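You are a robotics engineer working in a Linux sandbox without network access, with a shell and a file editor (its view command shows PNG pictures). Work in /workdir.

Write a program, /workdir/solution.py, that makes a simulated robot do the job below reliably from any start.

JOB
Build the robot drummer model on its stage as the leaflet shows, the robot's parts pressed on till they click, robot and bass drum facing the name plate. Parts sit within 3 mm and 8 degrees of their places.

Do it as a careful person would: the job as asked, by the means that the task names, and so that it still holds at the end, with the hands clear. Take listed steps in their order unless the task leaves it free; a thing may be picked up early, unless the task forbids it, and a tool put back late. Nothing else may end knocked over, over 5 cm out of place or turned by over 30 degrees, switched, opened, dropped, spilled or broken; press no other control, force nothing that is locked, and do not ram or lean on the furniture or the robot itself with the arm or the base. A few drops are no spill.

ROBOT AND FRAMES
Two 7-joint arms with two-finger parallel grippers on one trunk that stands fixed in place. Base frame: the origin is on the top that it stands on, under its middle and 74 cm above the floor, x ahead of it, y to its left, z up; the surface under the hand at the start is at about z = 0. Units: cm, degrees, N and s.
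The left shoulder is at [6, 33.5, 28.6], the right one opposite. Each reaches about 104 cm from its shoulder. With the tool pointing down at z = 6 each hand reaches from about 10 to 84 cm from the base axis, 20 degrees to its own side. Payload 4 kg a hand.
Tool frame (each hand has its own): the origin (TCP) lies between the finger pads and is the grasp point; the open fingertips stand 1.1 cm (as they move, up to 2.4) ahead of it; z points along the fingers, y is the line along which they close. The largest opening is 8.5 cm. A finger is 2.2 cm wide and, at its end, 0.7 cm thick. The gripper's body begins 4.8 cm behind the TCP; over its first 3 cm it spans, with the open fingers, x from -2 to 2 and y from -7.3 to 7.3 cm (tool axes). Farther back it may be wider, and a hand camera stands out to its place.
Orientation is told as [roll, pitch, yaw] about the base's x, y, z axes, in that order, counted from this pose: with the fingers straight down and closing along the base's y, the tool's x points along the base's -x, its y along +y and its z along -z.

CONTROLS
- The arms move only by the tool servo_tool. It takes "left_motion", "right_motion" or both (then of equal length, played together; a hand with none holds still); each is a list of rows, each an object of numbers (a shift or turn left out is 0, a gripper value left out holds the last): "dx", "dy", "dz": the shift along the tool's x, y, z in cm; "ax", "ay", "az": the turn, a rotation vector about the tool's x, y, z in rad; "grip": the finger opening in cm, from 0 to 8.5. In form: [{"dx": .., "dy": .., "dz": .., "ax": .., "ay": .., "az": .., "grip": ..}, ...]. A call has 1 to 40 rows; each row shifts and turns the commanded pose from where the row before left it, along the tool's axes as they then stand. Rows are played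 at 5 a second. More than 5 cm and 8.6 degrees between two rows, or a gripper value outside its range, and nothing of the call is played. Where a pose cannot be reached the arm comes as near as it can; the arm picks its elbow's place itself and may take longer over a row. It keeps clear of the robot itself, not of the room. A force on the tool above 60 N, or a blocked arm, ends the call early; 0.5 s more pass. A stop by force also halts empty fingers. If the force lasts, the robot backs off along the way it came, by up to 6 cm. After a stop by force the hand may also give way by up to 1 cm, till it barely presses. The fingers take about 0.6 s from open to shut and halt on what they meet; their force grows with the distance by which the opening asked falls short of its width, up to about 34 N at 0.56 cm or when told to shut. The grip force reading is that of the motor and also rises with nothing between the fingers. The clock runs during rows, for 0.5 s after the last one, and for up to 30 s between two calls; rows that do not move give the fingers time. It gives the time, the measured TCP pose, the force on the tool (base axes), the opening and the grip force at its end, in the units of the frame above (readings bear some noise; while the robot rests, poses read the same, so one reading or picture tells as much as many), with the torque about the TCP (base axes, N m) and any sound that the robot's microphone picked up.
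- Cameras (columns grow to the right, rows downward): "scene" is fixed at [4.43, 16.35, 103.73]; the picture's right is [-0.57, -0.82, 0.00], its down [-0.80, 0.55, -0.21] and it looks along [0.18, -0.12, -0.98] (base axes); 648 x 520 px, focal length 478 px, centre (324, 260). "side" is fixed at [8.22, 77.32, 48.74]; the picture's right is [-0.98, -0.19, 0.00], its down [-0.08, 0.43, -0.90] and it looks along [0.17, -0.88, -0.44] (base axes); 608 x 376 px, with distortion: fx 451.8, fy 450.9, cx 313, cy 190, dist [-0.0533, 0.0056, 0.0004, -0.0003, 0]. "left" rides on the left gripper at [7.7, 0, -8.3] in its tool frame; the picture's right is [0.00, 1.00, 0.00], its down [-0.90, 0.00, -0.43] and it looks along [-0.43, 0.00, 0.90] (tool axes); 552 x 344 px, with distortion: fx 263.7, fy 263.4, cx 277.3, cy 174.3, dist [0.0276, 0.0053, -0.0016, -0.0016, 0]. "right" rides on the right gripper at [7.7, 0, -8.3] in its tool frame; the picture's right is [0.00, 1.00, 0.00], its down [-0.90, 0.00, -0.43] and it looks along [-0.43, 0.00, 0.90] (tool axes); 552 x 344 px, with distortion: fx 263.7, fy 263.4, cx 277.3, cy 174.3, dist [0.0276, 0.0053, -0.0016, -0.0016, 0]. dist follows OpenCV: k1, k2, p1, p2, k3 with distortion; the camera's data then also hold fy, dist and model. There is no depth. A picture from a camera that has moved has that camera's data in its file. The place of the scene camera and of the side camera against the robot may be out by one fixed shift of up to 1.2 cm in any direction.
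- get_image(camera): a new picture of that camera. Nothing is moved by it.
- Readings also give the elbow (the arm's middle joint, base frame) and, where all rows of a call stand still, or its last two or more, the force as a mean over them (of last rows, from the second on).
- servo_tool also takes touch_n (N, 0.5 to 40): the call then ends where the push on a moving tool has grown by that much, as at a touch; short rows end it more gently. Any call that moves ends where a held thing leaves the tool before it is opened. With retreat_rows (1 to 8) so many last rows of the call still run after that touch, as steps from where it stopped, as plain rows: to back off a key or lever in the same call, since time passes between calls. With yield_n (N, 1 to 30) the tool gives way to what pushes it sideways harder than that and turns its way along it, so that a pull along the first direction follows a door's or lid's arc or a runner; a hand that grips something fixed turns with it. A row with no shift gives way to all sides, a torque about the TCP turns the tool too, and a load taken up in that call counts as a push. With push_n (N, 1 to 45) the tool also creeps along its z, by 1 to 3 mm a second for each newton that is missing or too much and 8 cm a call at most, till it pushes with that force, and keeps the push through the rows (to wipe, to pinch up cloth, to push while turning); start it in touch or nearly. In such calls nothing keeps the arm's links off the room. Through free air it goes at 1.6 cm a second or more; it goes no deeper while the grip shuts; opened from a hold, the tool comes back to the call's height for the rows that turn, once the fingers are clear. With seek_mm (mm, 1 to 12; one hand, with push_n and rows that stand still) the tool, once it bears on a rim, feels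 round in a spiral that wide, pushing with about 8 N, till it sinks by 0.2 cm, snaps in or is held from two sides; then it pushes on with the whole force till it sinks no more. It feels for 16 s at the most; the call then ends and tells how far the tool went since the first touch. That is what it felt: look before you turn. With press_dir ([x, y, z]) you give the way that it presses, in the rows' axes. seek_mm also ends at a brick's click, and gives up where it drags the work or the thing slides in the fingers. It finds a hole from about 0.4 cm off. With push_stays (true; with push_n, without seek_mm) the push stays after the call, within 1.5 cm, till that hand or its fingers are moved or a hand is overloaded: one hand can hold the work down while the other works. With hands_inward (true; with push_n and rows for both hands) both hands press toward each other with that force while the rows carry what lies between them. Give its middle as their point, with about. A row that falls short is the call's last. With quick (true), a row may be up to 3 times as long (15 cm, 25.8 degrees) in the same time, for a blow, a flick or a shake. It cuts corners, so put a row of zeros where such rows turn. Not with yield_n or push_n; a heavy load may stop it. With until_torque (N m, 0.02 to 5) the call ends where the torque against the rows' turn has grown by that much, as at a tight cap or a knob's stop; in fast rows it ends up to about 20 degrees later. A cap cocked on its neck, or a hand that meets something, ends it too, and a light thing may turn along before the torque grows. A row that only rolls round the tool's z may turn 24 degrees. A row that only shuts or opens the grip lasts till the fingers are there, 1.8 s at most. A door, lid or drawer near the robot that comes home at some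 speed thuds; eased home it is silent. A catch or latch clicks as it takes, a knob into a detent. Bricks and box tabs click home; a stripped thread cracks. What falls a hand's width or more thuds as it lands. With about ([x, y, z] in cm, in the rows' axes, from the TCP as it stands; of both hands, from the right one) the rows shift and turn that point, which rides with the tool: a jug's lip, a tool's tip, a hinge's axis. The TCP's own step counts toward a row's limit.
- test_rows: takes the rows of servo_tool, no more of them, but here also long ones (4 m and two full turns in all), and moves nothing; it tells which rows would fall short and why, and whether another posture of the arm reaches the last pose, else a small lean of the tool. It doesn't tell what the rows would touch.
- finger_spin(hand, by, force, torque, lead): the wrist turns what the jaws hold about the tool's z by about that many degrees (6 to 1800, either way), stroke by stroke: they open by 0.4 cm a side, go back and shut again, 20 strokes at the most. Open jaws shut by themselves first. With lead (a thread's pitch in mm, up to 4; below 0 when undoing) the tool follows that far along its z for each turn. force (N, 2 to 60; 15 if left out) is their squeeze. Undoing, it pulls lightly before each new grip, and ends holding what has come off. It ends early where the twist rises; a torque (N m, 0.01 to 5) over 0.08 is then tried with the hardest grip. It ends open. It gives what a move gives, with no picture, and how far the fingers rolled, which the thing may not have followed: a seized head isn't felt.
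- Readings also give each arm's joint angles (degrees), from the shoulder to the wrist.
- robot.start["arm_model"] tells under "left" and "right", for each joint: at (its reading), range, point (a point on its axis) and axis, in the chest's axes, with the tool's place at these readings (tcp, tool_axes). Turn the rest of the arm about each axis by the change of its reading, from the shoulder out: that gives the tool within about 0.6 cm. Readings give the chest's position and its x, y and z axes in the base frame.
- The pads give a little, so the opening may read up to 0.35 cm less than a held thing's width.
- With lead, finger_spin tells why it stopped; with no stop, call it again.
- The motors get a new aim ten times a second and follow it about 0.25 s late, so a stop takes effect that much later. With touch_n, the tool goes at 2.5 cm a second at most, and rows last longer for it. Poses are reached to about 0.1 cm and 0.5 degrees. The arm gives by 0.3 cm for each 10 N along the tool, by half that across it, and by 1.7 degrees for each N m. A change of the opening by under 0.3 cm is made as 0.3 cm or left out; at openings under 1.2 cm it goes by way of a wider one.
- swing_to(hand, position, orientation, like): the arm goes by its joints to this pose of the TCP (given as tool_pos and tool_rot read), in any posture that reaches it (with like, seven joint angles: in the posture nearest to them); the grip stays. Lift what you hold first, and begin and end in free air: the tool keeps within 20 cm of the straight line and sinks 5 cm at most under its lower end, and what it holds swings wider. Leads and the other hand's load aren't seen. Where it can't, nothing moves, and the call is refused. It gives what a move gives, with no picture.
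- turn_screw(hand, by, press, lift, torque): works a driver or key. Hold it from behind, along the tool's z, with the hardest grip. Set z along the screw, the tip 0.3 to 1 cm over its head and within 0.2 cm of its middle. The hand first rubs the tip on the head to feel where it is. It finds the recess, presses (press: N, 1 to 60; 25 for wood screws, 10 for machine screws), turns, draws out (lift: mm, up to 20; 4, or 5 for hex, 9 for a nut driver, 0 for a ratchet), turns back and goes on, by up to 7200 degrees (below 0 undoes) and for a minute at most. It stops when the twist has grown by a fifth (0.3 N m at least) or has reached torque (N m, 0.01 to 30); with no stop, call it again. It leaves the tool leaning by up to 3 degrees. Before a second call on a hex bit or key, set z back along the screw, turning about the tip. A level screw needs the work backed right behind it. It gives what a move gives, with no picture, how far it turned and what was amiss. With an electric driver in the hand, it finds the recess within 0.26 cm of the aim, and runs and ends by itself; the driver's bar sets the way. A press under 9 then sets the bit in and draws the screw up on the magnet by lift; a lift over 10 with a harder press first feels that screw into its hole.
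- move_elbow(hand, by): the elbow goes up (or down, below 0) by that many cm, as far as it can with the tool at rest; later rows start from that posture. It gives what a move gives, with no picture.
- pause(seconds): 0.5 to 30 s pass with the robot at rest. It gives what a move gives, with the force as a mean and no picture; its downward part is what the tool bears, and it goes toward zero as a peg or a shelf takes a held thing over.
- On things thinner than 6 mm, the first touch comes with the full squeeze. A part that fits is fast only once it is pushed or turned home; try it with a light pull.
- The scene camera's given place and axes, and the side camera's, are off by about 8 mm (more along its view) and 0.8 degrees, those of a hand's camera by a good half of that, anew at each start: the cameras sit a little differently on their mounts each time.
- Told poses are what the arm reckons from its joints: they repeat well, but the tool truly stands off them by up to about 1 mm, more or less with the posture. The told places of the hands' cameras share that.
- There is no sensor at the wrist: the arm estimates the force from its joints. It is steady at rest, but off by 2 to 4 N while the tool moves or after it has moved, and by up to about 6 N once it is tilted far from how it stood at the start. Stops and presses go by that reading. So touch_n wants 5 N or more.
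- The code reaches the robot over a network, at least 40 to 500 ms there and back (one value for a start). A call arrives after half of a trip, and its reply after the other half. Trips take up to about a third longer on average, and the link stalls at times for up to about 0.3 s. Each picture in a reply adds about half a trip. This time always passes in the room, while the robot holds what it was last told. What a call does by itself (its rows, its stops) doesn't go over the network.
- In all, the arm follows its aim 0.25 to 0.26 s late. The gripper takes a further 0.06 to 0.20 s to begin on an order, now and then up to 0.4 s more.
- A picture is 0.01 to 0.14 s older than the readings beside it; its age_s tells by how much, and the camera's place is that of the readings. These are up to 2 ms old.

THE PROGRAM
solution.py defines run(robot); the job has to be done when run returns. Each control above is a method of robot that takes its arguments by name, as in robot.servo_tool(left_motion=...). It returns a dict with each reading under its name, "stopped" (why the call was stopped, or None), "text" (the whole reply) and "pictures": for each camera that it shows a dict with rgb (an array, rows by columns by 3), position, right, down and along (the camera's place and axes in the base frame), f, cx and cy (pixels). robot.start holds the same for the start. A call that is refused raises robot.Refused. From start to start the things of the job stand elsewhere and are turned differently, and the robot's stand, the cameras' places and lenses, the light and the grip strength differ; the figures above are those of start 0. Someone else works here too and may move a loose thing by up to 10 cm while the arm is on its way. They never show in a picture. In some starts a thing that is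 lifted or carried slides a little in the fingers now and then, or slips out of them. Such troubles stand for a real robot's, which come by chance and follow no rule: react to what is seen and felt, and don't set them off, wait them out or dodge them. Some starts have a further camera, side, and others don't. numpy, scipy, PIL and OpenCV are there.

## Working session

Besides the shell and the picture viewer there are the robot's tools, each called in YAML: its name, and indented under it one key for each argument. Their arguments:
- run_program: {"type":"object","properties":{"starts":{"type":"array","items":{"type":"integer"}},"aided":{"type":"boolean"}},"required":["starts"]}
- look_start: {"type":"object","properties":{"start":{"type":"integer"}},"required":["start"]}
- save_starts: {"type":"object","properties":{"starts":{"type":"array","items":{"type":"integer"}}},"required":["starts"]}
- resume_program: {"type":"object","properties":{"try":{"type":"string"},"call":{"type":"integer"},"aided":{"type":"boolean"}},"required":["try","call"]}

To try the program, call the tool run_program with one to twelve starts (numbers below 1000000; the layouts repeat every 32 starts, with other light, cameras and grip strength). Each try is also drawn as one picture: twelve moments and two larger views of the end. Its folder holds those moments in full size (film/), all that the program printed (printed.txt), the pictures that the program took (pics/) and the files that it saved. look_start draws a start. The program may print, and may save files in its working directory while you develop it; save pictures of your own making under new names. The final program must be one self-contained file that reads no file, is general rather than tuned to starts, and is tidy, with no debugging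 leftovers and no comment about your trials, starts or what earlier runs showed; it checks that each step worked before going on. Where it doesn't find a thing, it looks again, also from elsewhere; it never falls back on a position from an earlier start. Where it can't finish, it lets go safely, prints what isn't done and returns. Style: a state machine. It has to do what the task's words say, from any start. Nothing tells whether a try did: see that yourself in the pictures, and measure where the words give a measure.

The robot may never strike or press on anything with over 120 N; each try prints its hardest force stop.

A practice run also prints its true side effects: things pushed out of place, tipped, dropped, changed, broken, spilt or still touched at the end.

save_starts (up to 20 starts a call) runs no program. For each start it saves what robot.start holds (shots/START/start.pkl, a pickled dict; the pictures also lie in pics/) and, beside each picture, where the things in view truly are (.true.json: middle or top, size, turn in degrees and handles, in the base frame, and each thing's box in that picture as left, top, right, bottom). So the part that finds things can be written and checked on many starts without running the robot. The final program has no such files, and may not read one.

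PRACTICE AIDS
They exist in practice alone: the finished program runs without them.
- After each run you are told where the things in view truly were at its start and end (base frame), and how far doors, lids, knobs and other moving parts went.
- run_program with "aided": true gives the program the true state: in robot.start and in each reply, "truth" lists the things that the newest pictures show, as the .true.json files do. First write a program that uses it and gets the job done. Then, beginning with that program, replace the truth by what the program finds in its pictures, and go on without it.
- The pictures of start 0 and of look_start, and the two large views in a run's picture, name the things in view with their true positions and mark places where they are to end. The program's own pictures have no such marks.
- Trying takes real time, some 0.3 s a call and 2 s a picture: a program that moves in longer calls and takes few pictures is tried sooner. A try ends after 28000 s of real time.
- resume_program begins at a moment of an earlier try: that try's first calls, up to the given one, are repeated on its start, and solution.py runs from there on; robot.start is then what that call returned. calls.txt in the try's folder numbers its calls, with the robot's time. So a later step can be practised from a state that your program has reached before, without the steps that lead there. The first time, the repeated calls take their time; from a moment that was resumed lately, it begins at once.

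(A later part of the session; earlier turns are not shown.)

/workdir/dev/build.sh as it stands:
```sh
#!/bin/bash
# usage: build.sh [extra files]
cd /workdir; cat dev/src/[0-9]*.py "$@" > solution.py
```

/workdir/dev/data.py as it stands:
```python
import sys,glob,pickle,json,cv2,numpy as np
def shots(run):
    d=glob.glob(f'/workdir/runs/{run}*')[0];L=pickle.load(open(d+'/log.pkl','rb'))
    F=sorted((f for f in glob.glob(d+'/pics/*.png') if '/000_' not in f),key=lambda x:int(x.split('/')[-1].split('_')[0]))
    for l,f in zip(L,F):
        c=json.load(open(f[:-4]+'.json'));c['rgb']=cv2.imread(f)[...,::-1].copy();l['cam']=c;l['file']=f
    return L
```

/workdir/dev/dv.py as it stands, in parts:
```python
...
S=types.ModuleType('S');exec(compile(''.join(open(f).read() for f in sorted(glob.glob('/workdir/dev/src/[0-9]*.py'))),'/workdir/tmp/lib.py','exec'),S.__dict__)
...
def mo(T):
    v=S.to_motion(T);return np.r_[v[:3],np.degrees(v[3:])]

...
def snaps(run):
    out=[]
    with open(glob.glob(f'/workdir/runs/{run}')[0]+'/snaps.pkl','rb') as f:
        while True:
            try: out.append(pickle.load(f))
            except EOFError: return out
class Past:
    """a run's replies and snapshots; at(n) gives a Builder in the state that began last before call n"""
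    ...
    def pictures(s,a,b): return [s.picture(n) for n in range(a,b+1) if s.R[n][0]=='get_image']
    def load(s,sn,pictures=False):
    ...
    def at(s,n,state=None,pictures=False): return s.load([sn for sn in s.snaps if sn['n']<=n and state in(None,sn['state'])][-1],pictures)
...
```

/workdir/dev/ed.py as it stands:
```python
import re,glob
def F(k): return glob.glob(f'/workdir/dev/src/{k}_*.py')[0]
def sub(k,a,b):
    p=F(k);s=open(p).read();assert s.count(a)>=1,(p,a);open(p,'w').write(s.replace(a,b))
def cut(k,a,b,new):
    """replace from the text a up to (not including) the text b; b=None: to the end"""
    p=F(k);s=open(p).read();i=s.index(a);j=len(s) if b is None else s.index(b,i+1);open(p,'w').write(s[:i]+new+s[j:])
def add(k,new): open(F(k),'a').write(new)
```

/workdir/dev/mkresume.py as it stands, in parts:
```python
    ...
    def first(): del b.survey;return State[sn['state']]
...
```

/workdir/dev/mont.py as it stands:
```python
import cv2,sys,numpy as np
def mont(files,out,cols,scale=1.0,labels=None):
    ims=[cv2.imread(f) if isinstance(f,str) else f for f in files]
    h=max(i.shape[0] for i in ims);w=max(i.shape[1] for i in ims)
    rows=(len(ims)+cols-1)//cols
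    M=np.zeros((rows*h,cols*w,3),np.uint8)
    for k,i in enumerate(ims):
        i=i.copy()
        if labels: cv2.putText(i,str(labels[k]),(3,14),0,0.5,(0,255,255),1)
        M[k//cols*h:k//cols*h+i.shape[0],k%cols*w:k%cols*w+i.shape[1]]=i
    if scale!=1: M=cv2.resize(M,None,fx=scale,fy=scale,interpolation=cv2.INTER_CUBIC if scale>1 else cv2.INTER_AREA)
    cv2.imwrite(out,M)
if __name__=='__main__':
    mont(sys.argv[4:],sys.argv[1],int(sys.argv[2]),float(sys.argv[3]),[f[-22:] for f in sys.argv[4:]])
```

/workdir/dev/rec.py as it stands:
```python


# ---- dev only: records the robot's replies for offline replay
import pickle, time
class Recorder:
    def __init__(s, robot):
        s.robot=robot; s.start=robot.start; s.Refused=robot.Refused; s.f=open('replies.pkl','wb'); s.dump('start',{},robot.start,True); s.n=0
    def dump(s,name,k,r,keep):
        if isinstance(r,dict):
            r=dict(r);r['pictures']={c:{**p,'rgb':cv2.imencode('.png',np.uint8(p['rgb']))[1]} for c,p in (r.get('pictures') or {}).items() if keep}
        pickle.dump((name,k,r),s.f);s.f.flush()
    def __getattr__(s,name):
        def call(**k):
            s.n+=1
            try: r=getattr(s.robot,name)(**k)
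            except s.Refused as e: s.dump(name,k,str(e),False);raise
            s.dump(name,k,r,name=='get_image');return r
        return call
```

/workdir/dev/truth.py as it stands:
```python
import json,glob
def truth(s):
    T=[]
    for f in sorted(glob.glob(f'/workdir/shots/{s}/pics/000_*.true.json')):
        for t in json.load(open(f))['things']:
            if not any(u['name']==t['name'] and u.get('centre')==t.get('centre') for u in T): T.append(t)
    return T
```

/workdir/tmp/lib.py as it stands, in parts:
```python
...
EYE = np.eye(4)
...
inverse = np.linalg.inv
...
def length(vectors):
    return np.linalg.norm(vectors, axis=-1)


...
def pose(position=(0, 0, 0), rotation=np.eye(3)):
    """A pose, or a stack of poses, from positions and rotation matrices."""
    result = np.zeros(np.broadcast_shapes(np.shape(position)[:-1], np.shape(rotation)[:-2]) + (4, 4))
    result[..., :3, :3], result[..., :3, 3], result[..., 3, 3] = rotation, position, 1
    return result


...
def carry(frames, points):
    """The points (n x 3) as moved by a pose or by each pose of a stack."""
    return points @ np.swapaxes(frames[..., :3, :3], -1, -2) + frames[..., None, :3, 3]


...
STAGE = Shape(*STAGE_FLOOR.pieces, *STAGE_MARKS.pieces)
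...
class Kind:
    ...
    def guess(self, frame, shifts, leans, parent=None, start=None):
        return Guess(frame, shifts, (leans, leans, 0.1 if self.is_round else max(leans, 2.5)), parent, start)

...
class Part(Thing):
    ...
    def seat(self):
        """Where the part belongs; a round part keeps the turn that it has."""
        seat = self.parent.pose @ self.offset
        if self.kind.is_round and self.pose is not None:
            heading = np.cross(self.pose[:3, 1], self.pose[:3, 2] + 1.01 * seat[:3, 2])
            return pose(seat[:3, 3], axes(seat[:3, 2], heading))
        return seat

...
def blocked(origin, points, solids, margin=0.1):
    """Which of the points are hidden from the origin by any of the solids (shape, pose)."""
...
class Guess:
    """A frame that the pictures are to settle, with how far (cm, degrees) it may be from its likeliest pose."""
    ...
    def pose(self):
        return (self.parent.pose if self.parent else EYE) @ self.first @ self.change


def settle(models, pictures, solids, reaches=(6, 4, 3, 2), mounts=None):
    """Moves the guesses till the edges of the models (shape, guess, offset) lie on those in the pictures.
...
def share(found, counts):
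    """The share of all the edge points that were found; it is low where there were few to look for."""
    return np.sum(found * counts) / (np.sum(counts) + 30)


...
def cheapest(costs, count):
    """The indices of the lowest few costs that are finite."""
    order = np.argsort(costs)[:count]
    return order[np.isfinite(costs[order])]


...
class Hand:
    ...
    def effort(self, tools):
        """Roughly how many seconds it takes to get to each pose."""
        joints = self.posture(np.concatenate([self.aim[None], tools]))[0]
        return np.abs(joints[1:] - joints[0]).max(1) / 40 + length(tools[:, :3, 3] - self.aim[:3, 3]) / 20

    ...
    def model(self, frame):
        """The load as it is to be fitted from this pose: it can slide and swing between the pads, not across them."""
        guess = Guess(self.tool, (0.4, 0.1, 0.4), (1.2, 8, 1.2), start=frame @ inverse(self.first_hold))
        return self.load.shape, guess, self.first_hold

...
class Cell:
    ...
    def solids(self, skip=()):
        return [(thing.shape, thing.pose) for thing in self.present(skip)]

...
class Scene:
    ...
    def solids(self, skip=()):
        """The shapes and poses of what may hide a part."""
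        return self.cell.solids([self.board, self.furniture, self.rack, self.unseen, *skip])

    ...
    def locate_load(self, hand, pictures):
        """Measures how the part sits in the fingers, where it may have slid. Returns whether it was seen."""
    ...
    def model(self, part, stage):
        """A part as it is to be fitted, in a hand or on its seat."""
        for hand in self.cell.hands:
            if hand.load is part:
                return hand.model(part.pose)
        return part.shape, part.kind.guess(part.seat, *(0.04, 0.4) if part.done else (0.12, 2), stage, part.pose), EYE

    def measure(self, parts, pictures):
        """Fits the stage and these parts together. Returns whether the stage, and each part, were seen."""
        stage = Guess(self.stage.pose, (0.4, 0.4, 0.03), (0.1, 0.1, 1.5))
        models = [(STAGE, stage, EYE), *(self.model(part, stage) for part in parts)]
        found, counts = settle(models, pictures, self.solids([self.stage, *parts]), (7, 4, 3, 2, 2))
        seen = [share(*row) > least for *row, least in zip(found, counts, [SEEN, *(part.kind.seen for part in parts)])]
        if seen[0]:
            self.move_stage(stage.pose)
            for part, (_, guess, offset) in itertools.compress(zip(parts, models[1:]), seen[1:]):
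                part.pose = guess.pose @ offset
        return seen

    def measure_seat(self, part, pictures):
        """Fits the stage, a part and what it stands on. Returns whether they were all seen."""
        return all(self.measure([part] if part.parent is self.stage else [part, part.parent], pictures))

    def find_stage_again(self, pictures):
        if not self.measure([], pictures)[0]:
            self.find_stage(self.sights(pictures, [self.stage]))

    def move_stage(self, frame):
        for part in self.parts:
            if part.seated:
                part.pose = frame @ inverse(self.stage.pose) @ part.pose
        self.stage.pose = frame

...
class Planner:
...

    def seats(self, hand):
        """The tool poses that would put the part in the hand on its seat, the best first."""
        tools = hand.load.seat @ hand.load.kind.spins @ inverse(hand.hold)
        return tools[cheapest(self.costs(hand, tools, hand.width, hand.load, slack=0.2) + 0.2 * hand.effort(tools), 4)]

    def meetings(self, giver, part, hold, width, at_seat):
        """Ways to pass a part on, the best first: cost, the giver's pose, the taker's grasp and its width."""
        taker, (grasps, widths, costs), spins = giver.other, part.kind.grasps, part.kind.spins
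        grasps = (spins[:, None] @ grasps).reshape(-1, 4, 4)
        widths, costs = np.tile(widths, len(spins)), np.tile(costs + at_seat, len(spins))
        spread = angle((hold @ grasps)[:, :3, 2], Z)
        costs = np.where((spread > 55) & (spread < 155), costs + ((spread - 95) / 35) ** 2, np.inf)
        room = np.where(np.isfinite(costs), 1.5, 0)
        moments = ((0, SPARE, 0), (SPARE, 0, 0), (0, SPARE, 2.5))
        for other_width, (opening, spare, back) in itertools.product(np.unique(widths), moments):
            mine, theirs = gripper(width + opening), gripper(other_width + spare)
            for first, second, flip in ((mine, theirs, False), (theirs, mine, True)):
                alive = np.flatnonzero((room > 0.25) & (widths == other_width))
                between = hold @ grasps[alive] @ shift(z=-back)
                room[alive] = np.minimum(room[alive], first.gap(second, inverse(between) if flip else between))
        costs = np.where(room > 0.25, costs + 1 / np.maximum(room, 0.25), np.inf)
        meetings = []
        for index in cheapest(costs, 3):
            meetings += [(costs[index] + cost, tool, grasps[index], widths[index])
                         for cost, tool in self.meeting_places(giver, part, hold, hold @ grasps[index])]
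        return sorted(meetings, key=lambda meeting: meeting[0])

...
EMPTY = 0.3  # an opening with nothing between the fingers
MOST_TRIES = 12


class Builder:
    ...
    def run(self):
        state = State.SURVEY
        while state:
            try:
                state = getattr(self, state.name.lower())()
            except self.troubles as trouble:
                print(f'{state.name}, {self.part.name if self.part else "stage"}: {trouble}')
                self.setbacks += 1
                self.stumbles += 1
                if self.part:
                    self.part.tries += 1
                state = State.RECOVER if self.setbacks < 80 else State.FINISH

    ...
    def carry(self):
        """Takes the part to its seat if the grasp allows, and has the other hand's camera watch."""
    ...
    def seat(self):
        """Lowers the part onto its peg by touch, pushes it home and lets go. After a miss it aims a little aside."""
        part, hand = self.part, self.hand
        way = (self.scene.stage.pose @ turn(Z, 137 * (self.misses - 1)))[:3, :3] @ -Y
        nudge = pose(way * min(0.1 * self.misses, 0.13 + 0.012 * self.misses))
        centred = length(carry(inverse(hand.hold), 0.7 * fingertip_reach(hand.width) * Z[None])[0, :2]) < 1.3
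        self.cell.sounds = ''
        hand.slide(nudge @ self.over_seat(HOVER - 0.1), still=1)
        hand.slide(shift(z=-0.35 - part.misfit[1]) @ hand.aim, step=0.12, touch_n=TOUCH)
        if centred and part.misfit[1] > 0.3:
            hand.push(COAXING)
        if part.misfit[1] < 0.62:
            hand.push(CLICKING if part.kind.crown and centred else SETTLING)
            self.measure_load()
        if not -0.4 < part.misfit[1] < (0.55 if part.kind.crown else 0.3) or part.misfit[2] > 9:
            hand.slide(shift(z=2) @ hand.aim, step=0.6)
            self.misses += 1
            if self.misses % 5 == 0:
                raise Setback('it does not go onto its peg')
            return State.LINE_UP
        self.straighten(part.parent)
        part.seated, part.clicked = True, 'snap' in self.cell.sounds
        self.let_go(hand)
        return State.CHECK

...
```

```bash
cd /workdir && cat dev/src/40_motion.py
```

```text
# ----------------------------------------------------------------------------------------------- arms

TOOL_DOWN = np.diag([-1.0, 1.0, -1.0])
JOINT_SIGNS = {'left': (-1, 1, 1, 1, 1, 1, 1), 'right': (1, 1, -1, 1, -1, 1, -1)}
JOINT_AXES = np.array([Z, Y, Z, Y, Z, Y, Z])
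JOINT_LOW = np.array([-120, -45, -90, 25, -150, 14, -164])
JOINT_HIGH = np.array([120, 110, 90, 141, 150, 111, 164])
LINK_RADIUS = 4.8
WIDE, NARROW = 1.7, 0.85  # the room that paths leave: as a rule, and where they are taken slowly
BACK = shift(z=-5.5)  # from where the fingers close to where they wait
LIFT = shift(z=3.5)


def cheapest(costs, count):
    """The indices of the lowest few costs that are finite."""
    order = np.argsort(costs)[:count]
    return order[np.isfinite(costs[order])]


def directions(bearings):
    """Unit vectors for rows that begin with an azimuth and an elevation."""
    return (turn(Z, bearings[:, 0]) @ turn(Y, -bearings[:, 1]))[:, :3, 0]


def leading(flags):
    """How many of the flags are set before the first that is not."""
    return np.logical_and.accumulate(flags).sum()


def glide(start, end, step=3.5, sweep=0.14):
    """Poses along the straight line to the end, at most so many cm and radians apart."""
    motion = to_motion(inverse(start) @ end)
    rows = int(max(length(motion[:3]) / step, length(motion[3:]) / sweep)) + 1
    return start @ from_motion(np.arange(1, rows + 1)[:, None] / rows * motion)


class Hand:
    """One arm: its geometry, its readings and its moves."""

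    def __init__(self, cell, name):
        self.cell, self.name = cell, name
        model = cell.robot.start['arm_model'][name]
        points = np.array([*model['point'], model['tcp']]) + cell.robot.start['chest position']
        self.shoulder = np.array([*points[0, :2], points[1, 2]])
        self.upper_arm, self.forearm, self.wrist = length(points[[3, 5, 7]] - points[[1, 3, 5]])
        self.side = np.sign(self.shoulder[1])
        self.aim = self.tool
        self.camera = inverse(self.tool) @ camera_pose(cell.robot.start['pictures'][name])
        self.mount = EYE
        self.tint = np.zeros(2)
        self.load = None
        self.first_hold = EYE

    def read(self, key):
        return np.array(self.cell.reading[f'{self.name}_{key}'], float)

    @property
    def tool(self):
        rotation = Rotation.from_euler('xyz', self.read('tool_rot'), True)
        return pose(self.read('tool_pos'), rotation.as_matrix() @ TOOL_DOWN)

    @property
    def width(self):
        return float(self.read('width'))

    @property
    def joints(self):
        return self.read('joint angles') * JOINT_SIGNS[self.name]

    @property
    def hold(self):
        """The pose of the load in the tool's frame."""
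        return inverse(self.tool) @ self.load.pose

    @property
    def other(self):
        return next(hand for hand in self.cell.hands if hand is not self)

    @property
    def arm(self):
        """The shape of the arm as it stands."""
        joints = (self.shoulder, self.read('elbow'), *carry(self.tool, -np.outer((self.wrist, 15), Z)))
        return Shape(*(rod(GREY, a, b, LINK_RADIUS) for a, b in zip(joints, joints[1:])))

    def posture(self, tools):
        """Joint angles with the elbow up, and the elbow's place, for a stack of tool poses."""
        reach = tools[:, :3, 3] - self.wrist * tools[:, :3, 2] - self.shoulder
        span = length(reach)
        a, b = self.upper_arm, self.forearm
        heading = np.arctan2(reach[:, 1], reach[:, 0])
        lift = np.arccos(reach[:, 2] / span) - np.arccos(np.clip((a * a + span ** 2 - b * b) / (2 * a * span), -1, 1))
        bend = np.arccos(np.clip((span ** 2 - a * a - b * b) / (2 * a * b), -1, 1))
        plane = spin(heading[:, None] * Z)
        m = np.swapaxes(plane @ spin((lift + bend)[:, None] * Y), 1, 2) @ tools[:, :3, :3] * (-1, -1, 1)
        joints = np.c_[heading, lift, 0 * lift, bend, np.arctan2(m[:, 1, 2], m[:, 0, 2]),
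                       np.arccos(np.clip(m[:, 2, 2], -1, 1)), np.arctan2(m[:, 2, 1], -m[:, 2, 0])]
        return np.degrees(joints), self.shoulder + a * (plane @ spin(lift[:, None] * Y))[:, :, 2]

    def chain(self, joints):
        """The frames that follow each of the seven joints at these angles, and then the tool's."""
        frames = [pose(self.shoulder)]
        for axis, angles, reach in zip(JOINT_AXES, joints.T, (0, 0, self.upper_arm, 0, self.forearm, 0, self.wrist)):
            frames.append(frames[-1] @ turn(axis, angles) @ shift(z=reach))
        return np.array([*frames[1:], frames[-1] @ turn(Z, 180)])

    def rows(self, start, end, pace):
        """Joint angles, one row apart at this share of the full pace, from one posture to another."""
        tools = self.chain(np.linspace(start, end, 9))[-1]
        steps = to_motion(inverse(tools[:-1]) @ tools[1:])
        count = int(8 * max(length(steps[:, :3]).max() / 3.4, length(steps[:, 3:]).max() / 0.135) / pace) + 1
        return np.linspace(start, end, count + 1)[1:]

    def forecast(self, path):
        """The joint angles that the arm really takes along a path, which it follows with the least turning."""
        joints, course = self.joints, []
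        for goal in np.repeat(path, 2, 0):
            frames = self.chain(joints)
            tool, lines = frames[7], np.einsum('ijk,ik->ij', frames[:7, :3, :3], JOINT_AXES)
            levers = np.c_[np.cross(lines, tool[:3, 3] - frames[:7, :3, 3]) @ tool[:3, :3], lines @ tool[:3, :3]]
            joints = joints + np.degrees(to_motion(inverse(tool) @ goal) @ np.linalg.pinv(levers))
            course.append(joints)
        return np.array(course[1::2])

    def leeway(self, tools):
        """Degrees that are left to the nearest joint limit; below zero where a pose is out of reach."""
        joints = self.posture(tools)[0]
        return np.minimum(joints - JOINT_LOW, JOINT_HIGH - joints).min(1)

    def effort(self, tools):
        """Roughly how many seconds it takes to get to each pose."""
        joints = self.posture(np.concatenate([self.aim[None], tools]))[0]
        return np.abs(joints[1:] - joints[0]).max(1) / 40 + length(tools[:, :3, 3] - self.aim[:3, 3]) / 20

    def links(self, tools, sag=0):
        """Centres of the balls that stand for the arm's links, with the elbow this far off its planned place."""
        elbows = self.posture(tools)[1] + sag
        wrists, flanges = (tools[:, :3, 3] - back * tools[:, :3, 2] for back in (self.wrist, 18))
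        lines = (((self.shoulder + elbows) / 2, elbows, 5), (elbows, wrists, 7), (wrists, flanges, 3))
        return np.concatenate([np.linspace(a, b, count, axis=1) for a, b, count in lines], 1)

    def take(self, part):
        self.load = part
        self.first_hold = self.hold

    def model(self, frame):
        """The load as it is to be fitted from this pose: it can slide and swing between the pads, not across them."""
        guess = Guess(self.tool, (0.4, 0.1, 0.4), (1.2, 8, 1.2), start=frame @ inverse(self.first_hold))
        return self.load.shape, guess, self.first_hold

    def picture(self):
        data = self.cell.robot.get_image(camera=self.name)['pictures'][self.name]
        grippers = [(gripper(hand.width), hand.tool) for hand in self.cell.hands]
        return Picture(self, data, [*grippers, (self.other.arm, EYE)])

    def servo(self, path, grip=None, still=0, **options):
        """Plays the poses as rows and keeps track of the commanded pose. Returns why it stopped, if it did."""
        path = np.array([self.aim, *path])
        motions = to_motion(inverse(path[:-1]) @ path[1:]).tolist() if len(path) > 1 else []
        rows = [dict(zip(('dx', 'dy', 'dz', 'ax', 'ay', 'az'), motion)) for motion in motions]
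        rows += [{} for _ in range(still)]
        if grip is not None:
            rows[0]['grip'] = float(np.clip(grip, 0, OPEN))
        stopped = self.cell.call('servo_tool', **{f'{self.name}_motion': rows}, **options)
        astray = to_motion(inverse(path[-1]) @ self.tool)
        lost_track = stopped or 'push_n' in options or length(astray[:3]) > 0.17 or length(astray[3:]) > 0.015
        self.aim = self.tool if lost_track else path[-1]
        return stopped

    def grip(self, width):
        self.servo([], grip=width, still=1)

    def slide(self, end, step=1.5, **options):
        """A short, straight and slow move."""
        return self.servo(glide(self.aim, end, step, 0.07), **options)

    def push(self, force):
        """Presses straight down with this force for a second."""
        self.servo([], still=5, push_n=force, press_dir=(-self.tool[2, :3]).tolist())

    def raise_elbow(self):
        """Brings the elbow most of the way back up."""
        elbow, planned = self.read('elbow'), self.posture(self.aim[None])[1][0]
        if length(elbow - planned) > 6.5:
            self.cell.call('move_elbow', hand=self.name, by=float(planned[2] - elbow[2]) + 1)
            self.aim = self.tool

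    def reset_posture(self):
        """Swings the arm into the very posture that the plans count on."""
        like = self.posture(self.aim[None])[0][0] * JOINT_SIGNS[self.name]
        orientation = Rotation.from_matrix(self.aim[:3, :3] @ TOOL_DOWN).as_euler('xyz', True)
        with contextlib.suppress(self.cell.robot.Refused):
            self.cell.call('swing_to', hand=self.name, position=self.aim[:3, 3].tolist(),
                           orientation=orientation.tolist(), like=like.tolist())
        self.aim = self.tool

    def mend_posture(self):
        """Resets the posture where the hand has room to sway meanwhile, and elsewhere raises the elbow."""
        sway = self.chain(np.linspace(self.joints, self.posture(self.aim[None])[0][0], 9))[-1]
        if self.cell.room(self, sway).min() > NARROW:
            self.reset_posture()
        self.raise_elbow()

    def steady_rows(self, path):
        """How many rows can be played before the arm strays far from its planned postures, or toward something."""
        courses = np.array([self.forecast(path), self.posture(path)[0]])
        elbows, wrists = self.chain(courses.reshape(-1, 7))[[3, 5], :, :3, 3]
        forearms = np.linspace(elbows, wrists, 5)[:3].reshape(3, 2, -1, 3)
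        solids = [*self.cell.solids(), (self.other.arm, EYE)]
        real, planned = np.min([shape.distance(carry(inverse(frame), forearms)) for shape, frame in solids], (0, 1))
        in_range = (np.abs(courses[0] - courses[1]) < 40) & (np.abs(courses[0]) < 171)
        on_course = in_range.all(1) & (length(forearms[0, 0] - forearms[0, 1]) < 13)
        return leading(on_course & (real > np.minimum(planned - 1, 11.5)))

    def travel(self, path):
        """Follows a planned path in legs, and mends the posture between them."""
        shortfalls = 0
        while len(path):
            if self.steady_rows(path[:3]) < len(path[:3]):
                self.mend_posture()
            path = np.concatenate([glide(self.aim, path[0]), path[1:]])
            leg, path = np.split(path, [max(self.steady_rows(path[:36]), 2)])
            stopped = self.servo(leg, still=0 if len(path) else 2)
            if stopped and any(word in stopped for word in ('force', 'blocked', 'left the')):
                raise Setback(f'the {self.name} arm was stopped: {stopped}')
            astray = length(to_motion(inverse(self.aim) @ leg) * (1, 1, 1, 20, 20, 20))
            if astray[-1] > 1.5:
                shortfalls += 1
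                if shortfalls > 2:
                    raise Setback(f'the {self.name} arm fell short of its path')
                self.mend_posture()
                path = np.concatenate([leg[min(astray.argmin() + 1, len(leg) - 1):], path])


class Cell:
    """The robot, what is known of the things around it, and paths that keep clear of them."""

    def __init__(self, robot):
        self.robot, self.reading = robot, robot.start
        self.hands = [Hand(self, 'left'), Hand(self, 'right')]
        self.things = []
        self.sounds = ''
        self.random = np.random.default_rng(0)

    @property
    def free_hands(self):
        return [hand for hand in self.hands if not hand.load]

    def call(self, control, **arguments):
        holds = {hand: hand.hold for hand in self.hands if hand.load}
        self.reading = getattr(self.robot, control)(**arguments)
        self.sounds += str(self.reading.get('heard') or '')
        for hand, hold in holds.items():
            hand.load.pose = hand.tool @ hold
        return self.reading['stopped']

    def pictures(self, hand):
        """A picture from each hand, this one's last."""
        return [hand.other.picture(), hand.picture()]

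    def present(self, skip=()):
        return [thing for thing in self.things if thing.pose is not None and thing not in skip]

    def solids(self, skip=()):
        return [(thing.shape, thing.pose) for thing in self.present(skip)]

    @staticmethod
    def gap(thing, tools, links, width, load):
        """The room between a thing and a hand with its arm's links, at each tool pose. load is a shape and its hold."""
        gaps = [gap_between(gripper(width), tools, thing.shape, thing.pose),
                thing.shape.distance(carry(inverse(thing.pose), links)).min(1) - LINK_RADIUS]
        if load:
            gaps.append(gap_between(load[0], tools @ load[1], thing.shape, thing.pose))
        return np.min(gaps, 0) - thing.berth

    def clearance(self, hand, tools, width, load=None, skip=()):
        """The least room between a hand with its arm and the things, at each tool pose."""
        room, links = np.where(hand.leeway(tools) > -4, np.inf, -np.inf), hand.links(tools)
        for thing in self.present(skip):
            alive = np.flatnonzero(room > -0.5)
            if len(alive):
                room[alive] = np.minimum(room[alive], self.gap(thing, tools[alive], links[alive], width, load))
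        return room

    @staticmethod
    def elbow_room(hand, tools, width, other_tool):
        """The least room between the two arms at each tool pose of one of them."""
        other = hand.other
        stays = length(other_tool[:3, 3] - other.aim[:3, 3]) < 10
        sag = other.read('elbow') - other.posture(other.aim[None])[1]
        other_links = other.links(other_tool[None], stays * sag)[0]
        links, mine, theirs = hand.links(tools), gripper(width), gripper(other.width)
        return np.min([length(links[:, :, None] - other_links).min((1, 2)) - 2 * LINK_RADIUS - 2,
                       mine.distance(carry(inverse(tools), other_links)).min(1) - LINK_RADIUS - 1,
                       theirs.distance(carry(inverse(other_tool), links)).min(1) - LINK_RADIUS - 1,
                       theirs.gap(mine, inverse(other_tool) @ tools)], 0)

    def rooms(self, hand, tools, width, mind_other=True):
        """At each tool pose (columns), a hand's room to each thing, to its joints' limits and to the other arm."""
        load, links = hand.load and (hand.load.shape, hand.hold), hand.links(tools)
        rooms = [self.gap(thing, tools, links, width, load) for thing in self.present([hand.load])]
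        rooms.append(2 * hand.leeway(tools) + 9)
        if mind_other:
            rooms.append(self.elbow_room(hand, tools, width, hand.other.aim))
        return np.array(rooms)

    def room(self, hand, tools):
        """The least room around a hand, its arm and its load at each tool pose."""
        return self.rooms(hand, tools, hand.width).min(0)

    def path(self, hand, end, mind_other=True):
        """Poses that lead the hand to the end without touching anything, with a rest at each corner, or None."""
        def clear_rows(start, stop, margin):
            rows = hand.rows(start, stop, margin / WIDE)
            tools = hand.chain(np.linspace(start, stop, 3 * len(rows) + 1)[1:])[-1]
            offsets = to_motion((inverse(ends)[:, None] @ tools).reshape(-1, 4, 4)).reshape(2, -1, 6)
            away = np.maximum(length(offsets * (1, 1, 1, 15, 15, 15)) - 4, 0)
            wanted = np.minimum((at_ends[..., None] + 0.1 * away).min(1), margin) - 0.15
            is_clear = (self.rooms(hand, tools, hand.width, mind_other) > wanted).all(0)
            count = leading(is_clear & (tools[:, 2, 3] > ends[:, 2, 3].min() - 3)) // 3
            return rows[:count], count == len(rows)

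        ends = np.array([hand.aim, end])
        at_ends = self.rooms(hand, ends, hand.width, mind_other)
        if at_ends[:, 1].min() < 0:
            return None
        at_ends = np.minimum(at_ends, np.maximum(at_ends.min(0), 0.7))
        route = self.plain_route(hand, ends, clear_rows)
        route = self.winding_route(hand, ends, clear_rows) if route is None else route
        if route is None:
            return None
        path = np.concatenate([ends[:1], hand.chain(route)[-1, :-1], ends[1:]])
        corners = length(np.diff(path[:, :3, 3], 2, axis=0)) > 1.8
        return np.repeat(path, np.r_[0, 1 + corners, 1], 0)

    @staticmethod
    def plain_route(hand, ends, clear_rows):
        """Joint angles that go up, across and down again, or None."""
        is_near = length(ends[1, :3, 3] - ends[0, :3, 3]) < 10
        for height in (0, 8, 12, 16, 20, 24)[0 if is_near else 1 if hand.load else 3:]:
            raised = pose(np.maximum(height - ends[:, 2:3, 3], 0) * Z) @ ends
            stops, legs = hand.posture(np.array([ends[0], *raised, ends[1]]))[0], []
            for start, stop in zip(stops, stops[1:]):
                rows, is_through = clear_rows(start, stop, WIDE)
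                if not is_through:
                    break
                legs += [rows] if np.abs(stop - start).max() > 0.01 else []
            else:
                return np.concatenate(legs or [stops[-1:]])
        return None

    def winding_route(self, hand, ends, clear_rows):
        """Joint angles that are found by growing routes from both ends in random steps till two meet, or None."""
        trees = [[joints[None]] for joints in hand.posture(ends)[0]]
        for attempt in range(240):
            mine, theirs = trees[attempt % 2], trees[1 - attempt % 2]
            route = mine[self.random.integers(len(mine))]
            tool = hand.chain(route[-1])[-1]
            tool = pose(self.random.normal((0, 0, 3), 7)) @ tool @ pose(rotation=spin(self.random.normal(0, 0.25, 3)))
            rows, _ = clear_rows(route[-1], np.clip(hand.posture(tool[None])[0][0], JOINT_LOW, JOINT_HIGH), NARROW)
            if len(rows) > 2:
                route = np.concatenate([route, rows])
                other = min(theirs, key=lambda branch: length((branch[-1] - route[-1]) * (3, 3, 0, 3, 2, 2, 1)))
                rows, is_through = clear_rows(route[-1], other[-1], NARROW)
                if is_through:
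                    whole = np.concatenate([route, rows, other[-2::-1]])
                    return self.shortened(whole[::-1] if attempt % 2 else whole, clear_rows)
                mine += [route, np.concatenate([route, rows[:-2]])]
        return None

    def shortened(self, route, clear_rows):
        for _ in range(20):
            first, last = np.sort(self.random.integers(len(route), size=2))
            rows, is_through = clear_rows(route[first], route[last], WIDE)
            if is_through and len(rows) < last - first:
                route = np.concatenate([route[:first + 1], rows, route[last + 1:]])
        return route

    def park(self, hand, cost):
        """Takes a hand to the parking place that is nearest and has the least cost. Returns whether it could."""
        places = np.array(list(itertools.product((24, 32, 40), hand.side * np.array([14, 26, 38, 50, 62]), [24])))
        parks = (pose(places, TOOL_DOWN)[:, None] @ turn(Z, np.array([10, 90, 170, 260]))).reshape(-1, 4, 4)
        parks = parks[(self.clearance(hand, parks, OPEN) > 2) & (hand.leeway(parks) > 3)]
        for index in np.argsort(hand.effort(parks) + [cost(park) for park in parks])[:6]:
            path = self.path(hand, parks[index])
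            if path is not None:
                hand.travel(path)
                return True
        return False

    def make_way(self, hand, tools):
        """Gets the other hand clear of this hand at all these tool poses. Returns whether it could."""
        if self.elbow_room(hand, tools, OPEN, hand.other.aim).min() < WIDE:
            self.park(hand.other, lambda park: -5 * min(self.elbow_room(hand, tools[::-2], OPEN, park).min(), 5))
        return self.elbow_room(hand, tools, OPEN, hand.other.aim).min() >= WIDE

    def set_opening(self, hand, width):
        """Brings the empty fingers to this opening, after drawing them back if they need the room."""
        stands = hand.aim @ pose(-np.outer(range(8), Z))
        rooms = np.min([self.rooms(hand, stands, opening) for opening in np.linspace(hand.width, width, 5)], 0)
        back = np.minimum(rooms, 0.5).sum(0).argmax()
        if back:
            hand.slide(stands[back])
        hand.grip(width)

    def try_to_go(self, hand, end, width=None):
        """Takes a hand through free air, moving the other aside if it has to. Returns whether there was a way."""
        if width is not None and abs(width - hand.width) > 0.2:
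            self.set_opening(hand, width)
        path = self.path(hand, end, mind_other=bool(hand.other.load))
        if path is not None and not hand.other.load and not self.make_way(hand, path):
            path = self.path(hand, end)
        if path is not None:
            hand.travel(path)
        return path is not None

    def withdraw(self, hand):
        """Backs a hand away from whatever it is close to."""
        hand.aim = hand.tool
        if self.room(hand, hand.aim[None])[0] < 1.5:
            ways = np.array([hand.aim @ shift(z=-5), shift(z=4) @ hand.aim][::-1 if hand.load else 1])
            hand.slide(ways[int(np.diff(self.room(hand, ways))[0] > 2)], step=1)

    def aim_camera(self, hands, target, bearings, costs):
        """Has a hand's camera see the target from a cheap bearing: azimuth, elevation, distance. Returns the hand."""
        lines = directions(bearings)
        rolls, glances = np.array(list(itertools.product(range(0, 360, 45), (0, -22, 22)))).T
        cameras = pose(target + bearings[:, 2:] * lines, axes(-lines, np.cross(lines, Z)))
        cameras = (cameras[:, None] @ turn(Z, rolls) @ turn(Y, glances)).reshape(-1, 4, 4)
        costs, choices = np.add.outer(costs, np.abs(glances) / 20).ravel(), []
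        for hand in hands:
            tools = cameras @ inverse(hand.camera)
            cost = costs + 0.5 * hand.effort(tools) + (angle(tools[:, :3, 2], -Z) / 50) ** 2
            order = cheapest(np.where(hand.leeway(tools) > 6, cost, np.inf), 4000)
            if hand.other.load:
                lowered = inverse(LIFT) @ hand.other.aim
                for stand in (hand.other.aim, lowered, lowered @ BACK):
                    order = order[self.elbow_room(hand, tools[order], OPEN, stand) > 2.5]
            order = order[:600][self.clearance(hand, tools[order[:600]], OPEN) > 1.5]
            choices += [(cost[index], hand, tools[index]) for index in order[:48:8]]
        for _, hand, tool in sorted(choices, key=lambda choice: choice[0]):
            if self.try_to_go(hand, tool, OPEN):
                return hand
        return None

    def look(self, hands, target, azimuth, elevation=45, distance=18, skip=()):
        """A picture of the target, from as near to the given bearing as one of the hands can get, or None."""
        changes = np.array(list(itertools.product((0, -20, 20, -45, 45), (0, 12, 25, 40), (0, 4, 9))))
        changes = changes[changes[:, 1] + elevation < 90]
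        bearings = changes + (azimuth, elevation, distance)
        hidden = blocked(target, target + bearings[:, 2:] * directions(bearings), self.solids(skip))
        hand = self.aim_camera(hands, target, bearings, np.abs(changes) @ (0.06, 0.1, 0.3) + 4 * hidden)
        return hand and hand.picture()
```

```bash
cd /workdir && rm -rf tmp/src_033 && cp -r dev/src tmp/src_033 && cat > tmp/e1.py <<'E'
from ed import *
cut('50','    def measure(self, parts, pictures):','    def measure_seat(','''    def fit_together(self, parts, pictures, reaches):
        """Fits the stage and these parts. Returns the share of each one's edges that was found, and its pose."""
        stage = Guess(self.stage.pose, (0.4, 0.4, 0.03), (0.1, 0.1, 1.5))
        models = [(STAGE, stage, EYE), *(self.model(part, stage) for part in parts)]
        found, counts = settle(models, pictures, self.solids([self.stage, *parts]), reaches)
        return [share(*row) for row in zip(found, counts)], [guess.pose @ offset for _, guess, offset in models]

    def measure(self, parts, pictures):
        """Updates the poses of the stage and these parts. Returns whether the stage, and each part, were seen.

        A short search can mistake one of the stage's parallel edges for the next, so a wide one is tried as well.
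        """
        short, wide = (self.fit_together(parts, pictures, (*first, 7, 4, 3, 2, 2)) for first in ((), (14, 10)))
        shares, frames = wide if sum(wide[0]) > sum(short[0]) + 0.04 else short
        seen = np.greater(shares, [0.35 if parts else 0.5, *(part.kind.seen for part in parts)])
        if seen[0]:
            self.move_stage(frames[0])
            for part, frame in itertools.compress(zip(parts, frames[1:]), seen[1:]):
                part.pose = frame
        return seen

''')
sub('60','''        """The tool poses that would put the part in the hand on its seat, the best first."""
        tools = hand.load.seat @ hand.load.kind.spins @ inverse(hand.hold)
        return tools[cheapest(self.costs(hand, tools, hand.width, hand.load, slack=0.2) + 0.2 * hand.effort(tools), 4)]
''','''        """The tool poses that would put the held part on its seat, the best first. The camera should see the peg."""
        part = hand.load
        tools = part.seat @ part.kind.spins @ inverse(hand.hold)
        hidden = blocked(part.seat[:3, 3] + 1.5 * Z, (tools @ hand.camera)[:, :3, 3] + Z, self.cell.solids([part]))
        costs = self.costs(hand, tools, hand.width, part, slack=0.2) + 0.2 * hand.effort(tools) + 2 * hidden
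        return tools[cheapest(costs, 4)]
''')
sub('70','nudge = pose(way * min(0.1 * self.misses, 0.13 + 0.012 * self.misses))','nudge = pose(way * min(0.1 * (self.misses % 5), 0.13 + 0.012 * self.misses))')
sub('70','MOST_TRIES = 12\n','MOST_TRIES, MOST_SETBACKS = 12, 36\n')
sub('70','self.setbacks < 80','self.setbacks < MOST_SETBACKS')
E
dev/py tmp/e1.py && cat > tmp/m1.py <<'E'
from dv import *
for run in sys.argv[1:]:
    P=Past(run);k=w=0;t=0
    for i,sn in enumerate(P.snaps):
        if sn['state'] not in('LINE_UP','CHECK','REVIEW'): continue
        b=P.load(sn);sc=b.scene;n=sn['n']
        if sn['state']=='REVIEW':
            pics=P.pictures(n+1,P.snaps[i+1]['n']);parts=[p for p in sc.parts if p.done]
            for p in parts: p.done=False
        else:
            pics=P.pictures(n+1,n+2)
            if len(pics)<2: continue
            if sn['state']=='LINE_UP': sc.locate_load(b.hand,pics)
            parts=[b.part] if b.part.parent is sc.stage else [b.part,b.part.parent]
        t0=time.time()
        s,d=(sc.fit_together(parts,pics,(*f,7,4,3,2,2)) for f in ((),(14,10)));k+=1;t+=time.time()-t0
        diff=[S.length(mo(S.inverse(a)@c)[:3]) for a,c in zip(s[1],d[1])]
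        win=sum(d[0])>sum(s[0])+.04;w+=win
        if win or max(diff)>.15: print(run,n,sn['state'],b.part and b.part.name,'WIDE' if win else 'short',np.array(s[0]),np.array(d[0]),np.array(diff),mo(S.inverse(sc.stage.pose)@s[1][0])[[0,1,5]],mo(S.inverse(sc.stage.pose)@d[1][0])[[0,1,5]])
    print(run,k,w,'%.2f'%(t/k),flush=True)
E
(dev/py tmp/m1.py 033_start1099 033_start1101 033_start1102 033_start1092 033_start1109 032_start1067 029_start1027 > tmp/o1.txt 2>&1 &
dev/py tmp/m1.py 032_start1048 032_start1049 032_start1059 032_start1069 032_start1074 031_start1041 029_start1028 > tmp/o2.txt 2>&1; wait); cat tmp/o1.txt tmp/o2.txt | cut -c1-260
```

```text
033_start1099 403 LINE_UP bass drum short [0.63 0.5 ] [0.62 0.48] [0.04 0.16] [-0.03 -0.01 -0.1 ] [ 0.   -0.02 -0.09]
033_start1099 47 0 0.38
033_start1101 33 0 0.43
033_start1102 32 0 0.43
033_start1092 31 0 0.45
033_start1109 31 0 0.44
032_start1067 34 0 0.44
029_start1027 31 0 0.44
032_start1048 35 0 0.44
032_start1049 32 0 0.43
032_start1059 31 0 0.43
032_start1069 32 0 0.45
032_start1074 33 0 0.43
031_start1041 31 0 0.46
029_start1028 31 0 0.45
```

```bash
cd /workdir && cat > tmp/m2.py <<'E'
from dv import *
P=Past('033_start1117')
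b=P.at(347);sc=b.scene;pics=P.pictures(348,349);sc.locate_load(b.hand,pics);print(sc.measure([b.part],pics),mo(sc.stage.pose),b.part.misfit)
for a,z in ((461,467),(477,484),(516,527),(617,627)):
    b=P.at(a);sc=b.scene;pics=P.pictures(a,z);print(len(pics),mo(sc.stage.pose),end=' -> ');t=time.time()
    try: sc.find_stage_again(pics);print(mo(sc.stage.pose),time.time()-t)
    except S.Setback as e: print(e)
for run in ('033_start1099','033_start1101','033_start1092','032_start1067'):
  P=Past(run)
  for sn in P.snaps:
    if sn['state']=='CARRY':
        b=P.load(sn);h=b.hand;part=h.load
        if not part.kind.is_round: continue
        T=b.planner.seats(h);old=part.seat@part.kind.spins@S.inverse(h.hold);old=old[S.cheapest(b.planner.costs(h,old,h.width,part,slack=.2)+.2*h.effort(old),4)]
        if len(T) and not np.allclose(T[0],old[0]): print(run,sn['n'],part.name,(old[0]@h.camera)[:3,3]-part.seat[:3,3],(T[0]@h.camera)[:3,3]-part.seat[:3,3])
E
dev/py tmp/m2.py
```

```text
[ True  True] [ 37.33  -2.45   0.91   0.03  -0.06 -90.1 ] (np.float64(0.31427052459877086), np.float64(2.8430766840810757), np.float64(1.634584978035338))
2 [ 37.58   0.89   0.83   0.06  -0.23 -90.78] -> [ 37.57  -2.43   0.9    0.     0.   -90.76] 0.5333304405212402
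2 [ 37.64   0.98   0.84   0.05  -0.25 -90.7 ] -> [ 37.57  -2.44   0.9    0.    -0.   -90.76] 0.5989475250244141
3 [ 37.64   1.06   0.86   0.03  -0.28 -90.75] -> [ 37.61  -2.47   0.9    0.     0.01 -90.7 ] 0.8552596569061279
3 [ 37.51   0.83   0.89   0.15  -0.13 -90.49] -> [ 37.6   -2.45   0.9    0.01   0.   -90.72] 0.8709366321563721
033_start1099 633 large cymbal's stand [ 2.07 -9.36 12.75] [ 5.14 -8.06 12.76]
033_start1099 689 large cymbal's stand [ 2.11 -9.38 12.77] [ 5.17 -8.07 12.79]
033_start1099 707 large cymbal's stand [ 2.49 -9.78 13.62] [ 5.67 -8.32 13.65]
033_start1092 351 floor tom [-0.02 -7.8  12.9 ] [ 0.07  7.78 12.91]
```

```bash
cd /workdir && cat > tmp/m3.py <<'E'
from dv import *
P=Past('033_start1099')
b=P.at(498);h=b.hand;part=h.load
T=part.seat@part.kind.spins@S.inverse(h.hold);c=b.planner.costs(h,T,h.width,part,slack=.2);e=.2*h.effort(T)
eyes=(T@h.camera)[:,:3,3];hid=S.blocked(part.seat[:3,3]+1.5*S.Z,eyes+S.Z,b.cell.solids([part]))
for r in zip(eyes-part.seat[:3,3],c,e,hid): print(r[0],'%.1f %.1f'%r[1:3],r[3])
E
dev/py tmp/m3.py
```

```text
[ 7.84 -5.84 12.77] inf 0.1 False
[ 9.36 -2.8  12.78] inf 0.2 False
[ 9.75  0.58 12.78] 1.9 0.2 False
[ 8.96  3.89 12.78] 1.1 0.3 False
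[ 7.09  6.74 12.77] 1.1 0.3 False
[ 4.35  8.76 12.77] 1.4 0.4 False
[ 1.09  9.74 12.76] 2.3 0.5 False
[-2.31  9.53 12.75] inf 0.6 False
[-5.43  8.18 12.74] inf 0.8 False
[-7.9   5.84 12.73] inf 0.7 False
[-9.43  2.8  12.73] inf 0.6 False
[-9.82 -0.58 12.73] inf 0.5 False
[-9.03 -3.9  12.73] inf 0.4 False
[-7.16 -6.74 12.73] 2.2 0.3 False
[-4.42 -8.77 12.74] 1.2 0.3 False
[-1.16 -9.74 12.75] 1.1 0.2 True
[ 2.24 -9.54 12.76] 1.1 0.2 True
[ 5.36 -8.18 12.77] 1.1 0.1 False
```

```bash
cd /workdir && cat > tmp/e2.py <<'E'
from ed import *
cut('60','    def seats(self, hand):','    def meetings(','''    def seats(self, hand):
        """The tool poses that would put the held part on its seat, the best first. The camera should see the peg."""
        part, solids = hand.load, self.cell.solids([hand.load])
        tools = part.seat @ part.kind.spins @ inverse(hand.hold)
        eyes, around = (tools @ hand.camera)[:, :3, 3] + Z, carry(part.seat, 1.4 * (np.array([X, -X, Y, -Y]) + Z))
        hidden = np.mean([blocked(point, eyes, solids) for point in around], 0)
        costs = self.costs(hand, tools, hand.width, part, slack=0.2) + 0.2 * hand.effort(tools) + 2 * hidden
        return tools[cheapest(costs, 4)]

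''')
E
dev/py tmp/e2.py; sed -i 's/^for a,z in.*/for a,z in ():/' tmp/m2.py; dev/py tmp/m2.py; dev/build.sh && python3 dev/lint.py | grep -v "unused local"
```

```text
[ True  True] [ 37.33  -2.45   0.91   0.03  -0.06 -90.1 ] (np.float64(0.31427052459877086), np.float64(2.8430766840810757), np.float64(1.634584978035338))
033_start1099 633 large cymbal's stand [ 2.07 -9.36 12.75] [ 5.14 -8.06 12.76]
033_start1099 689 large cymbal's stand [ 2.11 -9.38 12.77] [ 5.17 -8.07 12.79]
033_start1099 707 large cymbal's stand [ 2.49 -9.78 13.62] [ 5.67 -8.32 13.65]
033_start1092 351 floor tom [-0.02 -7.8  12.9 ] [ 0.07  7.78 12.91]
unused globals []
long []
```

```bash
cd /workdir && dev/build.sh dev/rec.py dev/log.py && python3 -m py_compile solution.py && df -h /workdir | tail -1; du -sh runs
```

```text
/dev/vda        252G   11G   71G  13% /
8.8G	runs
```

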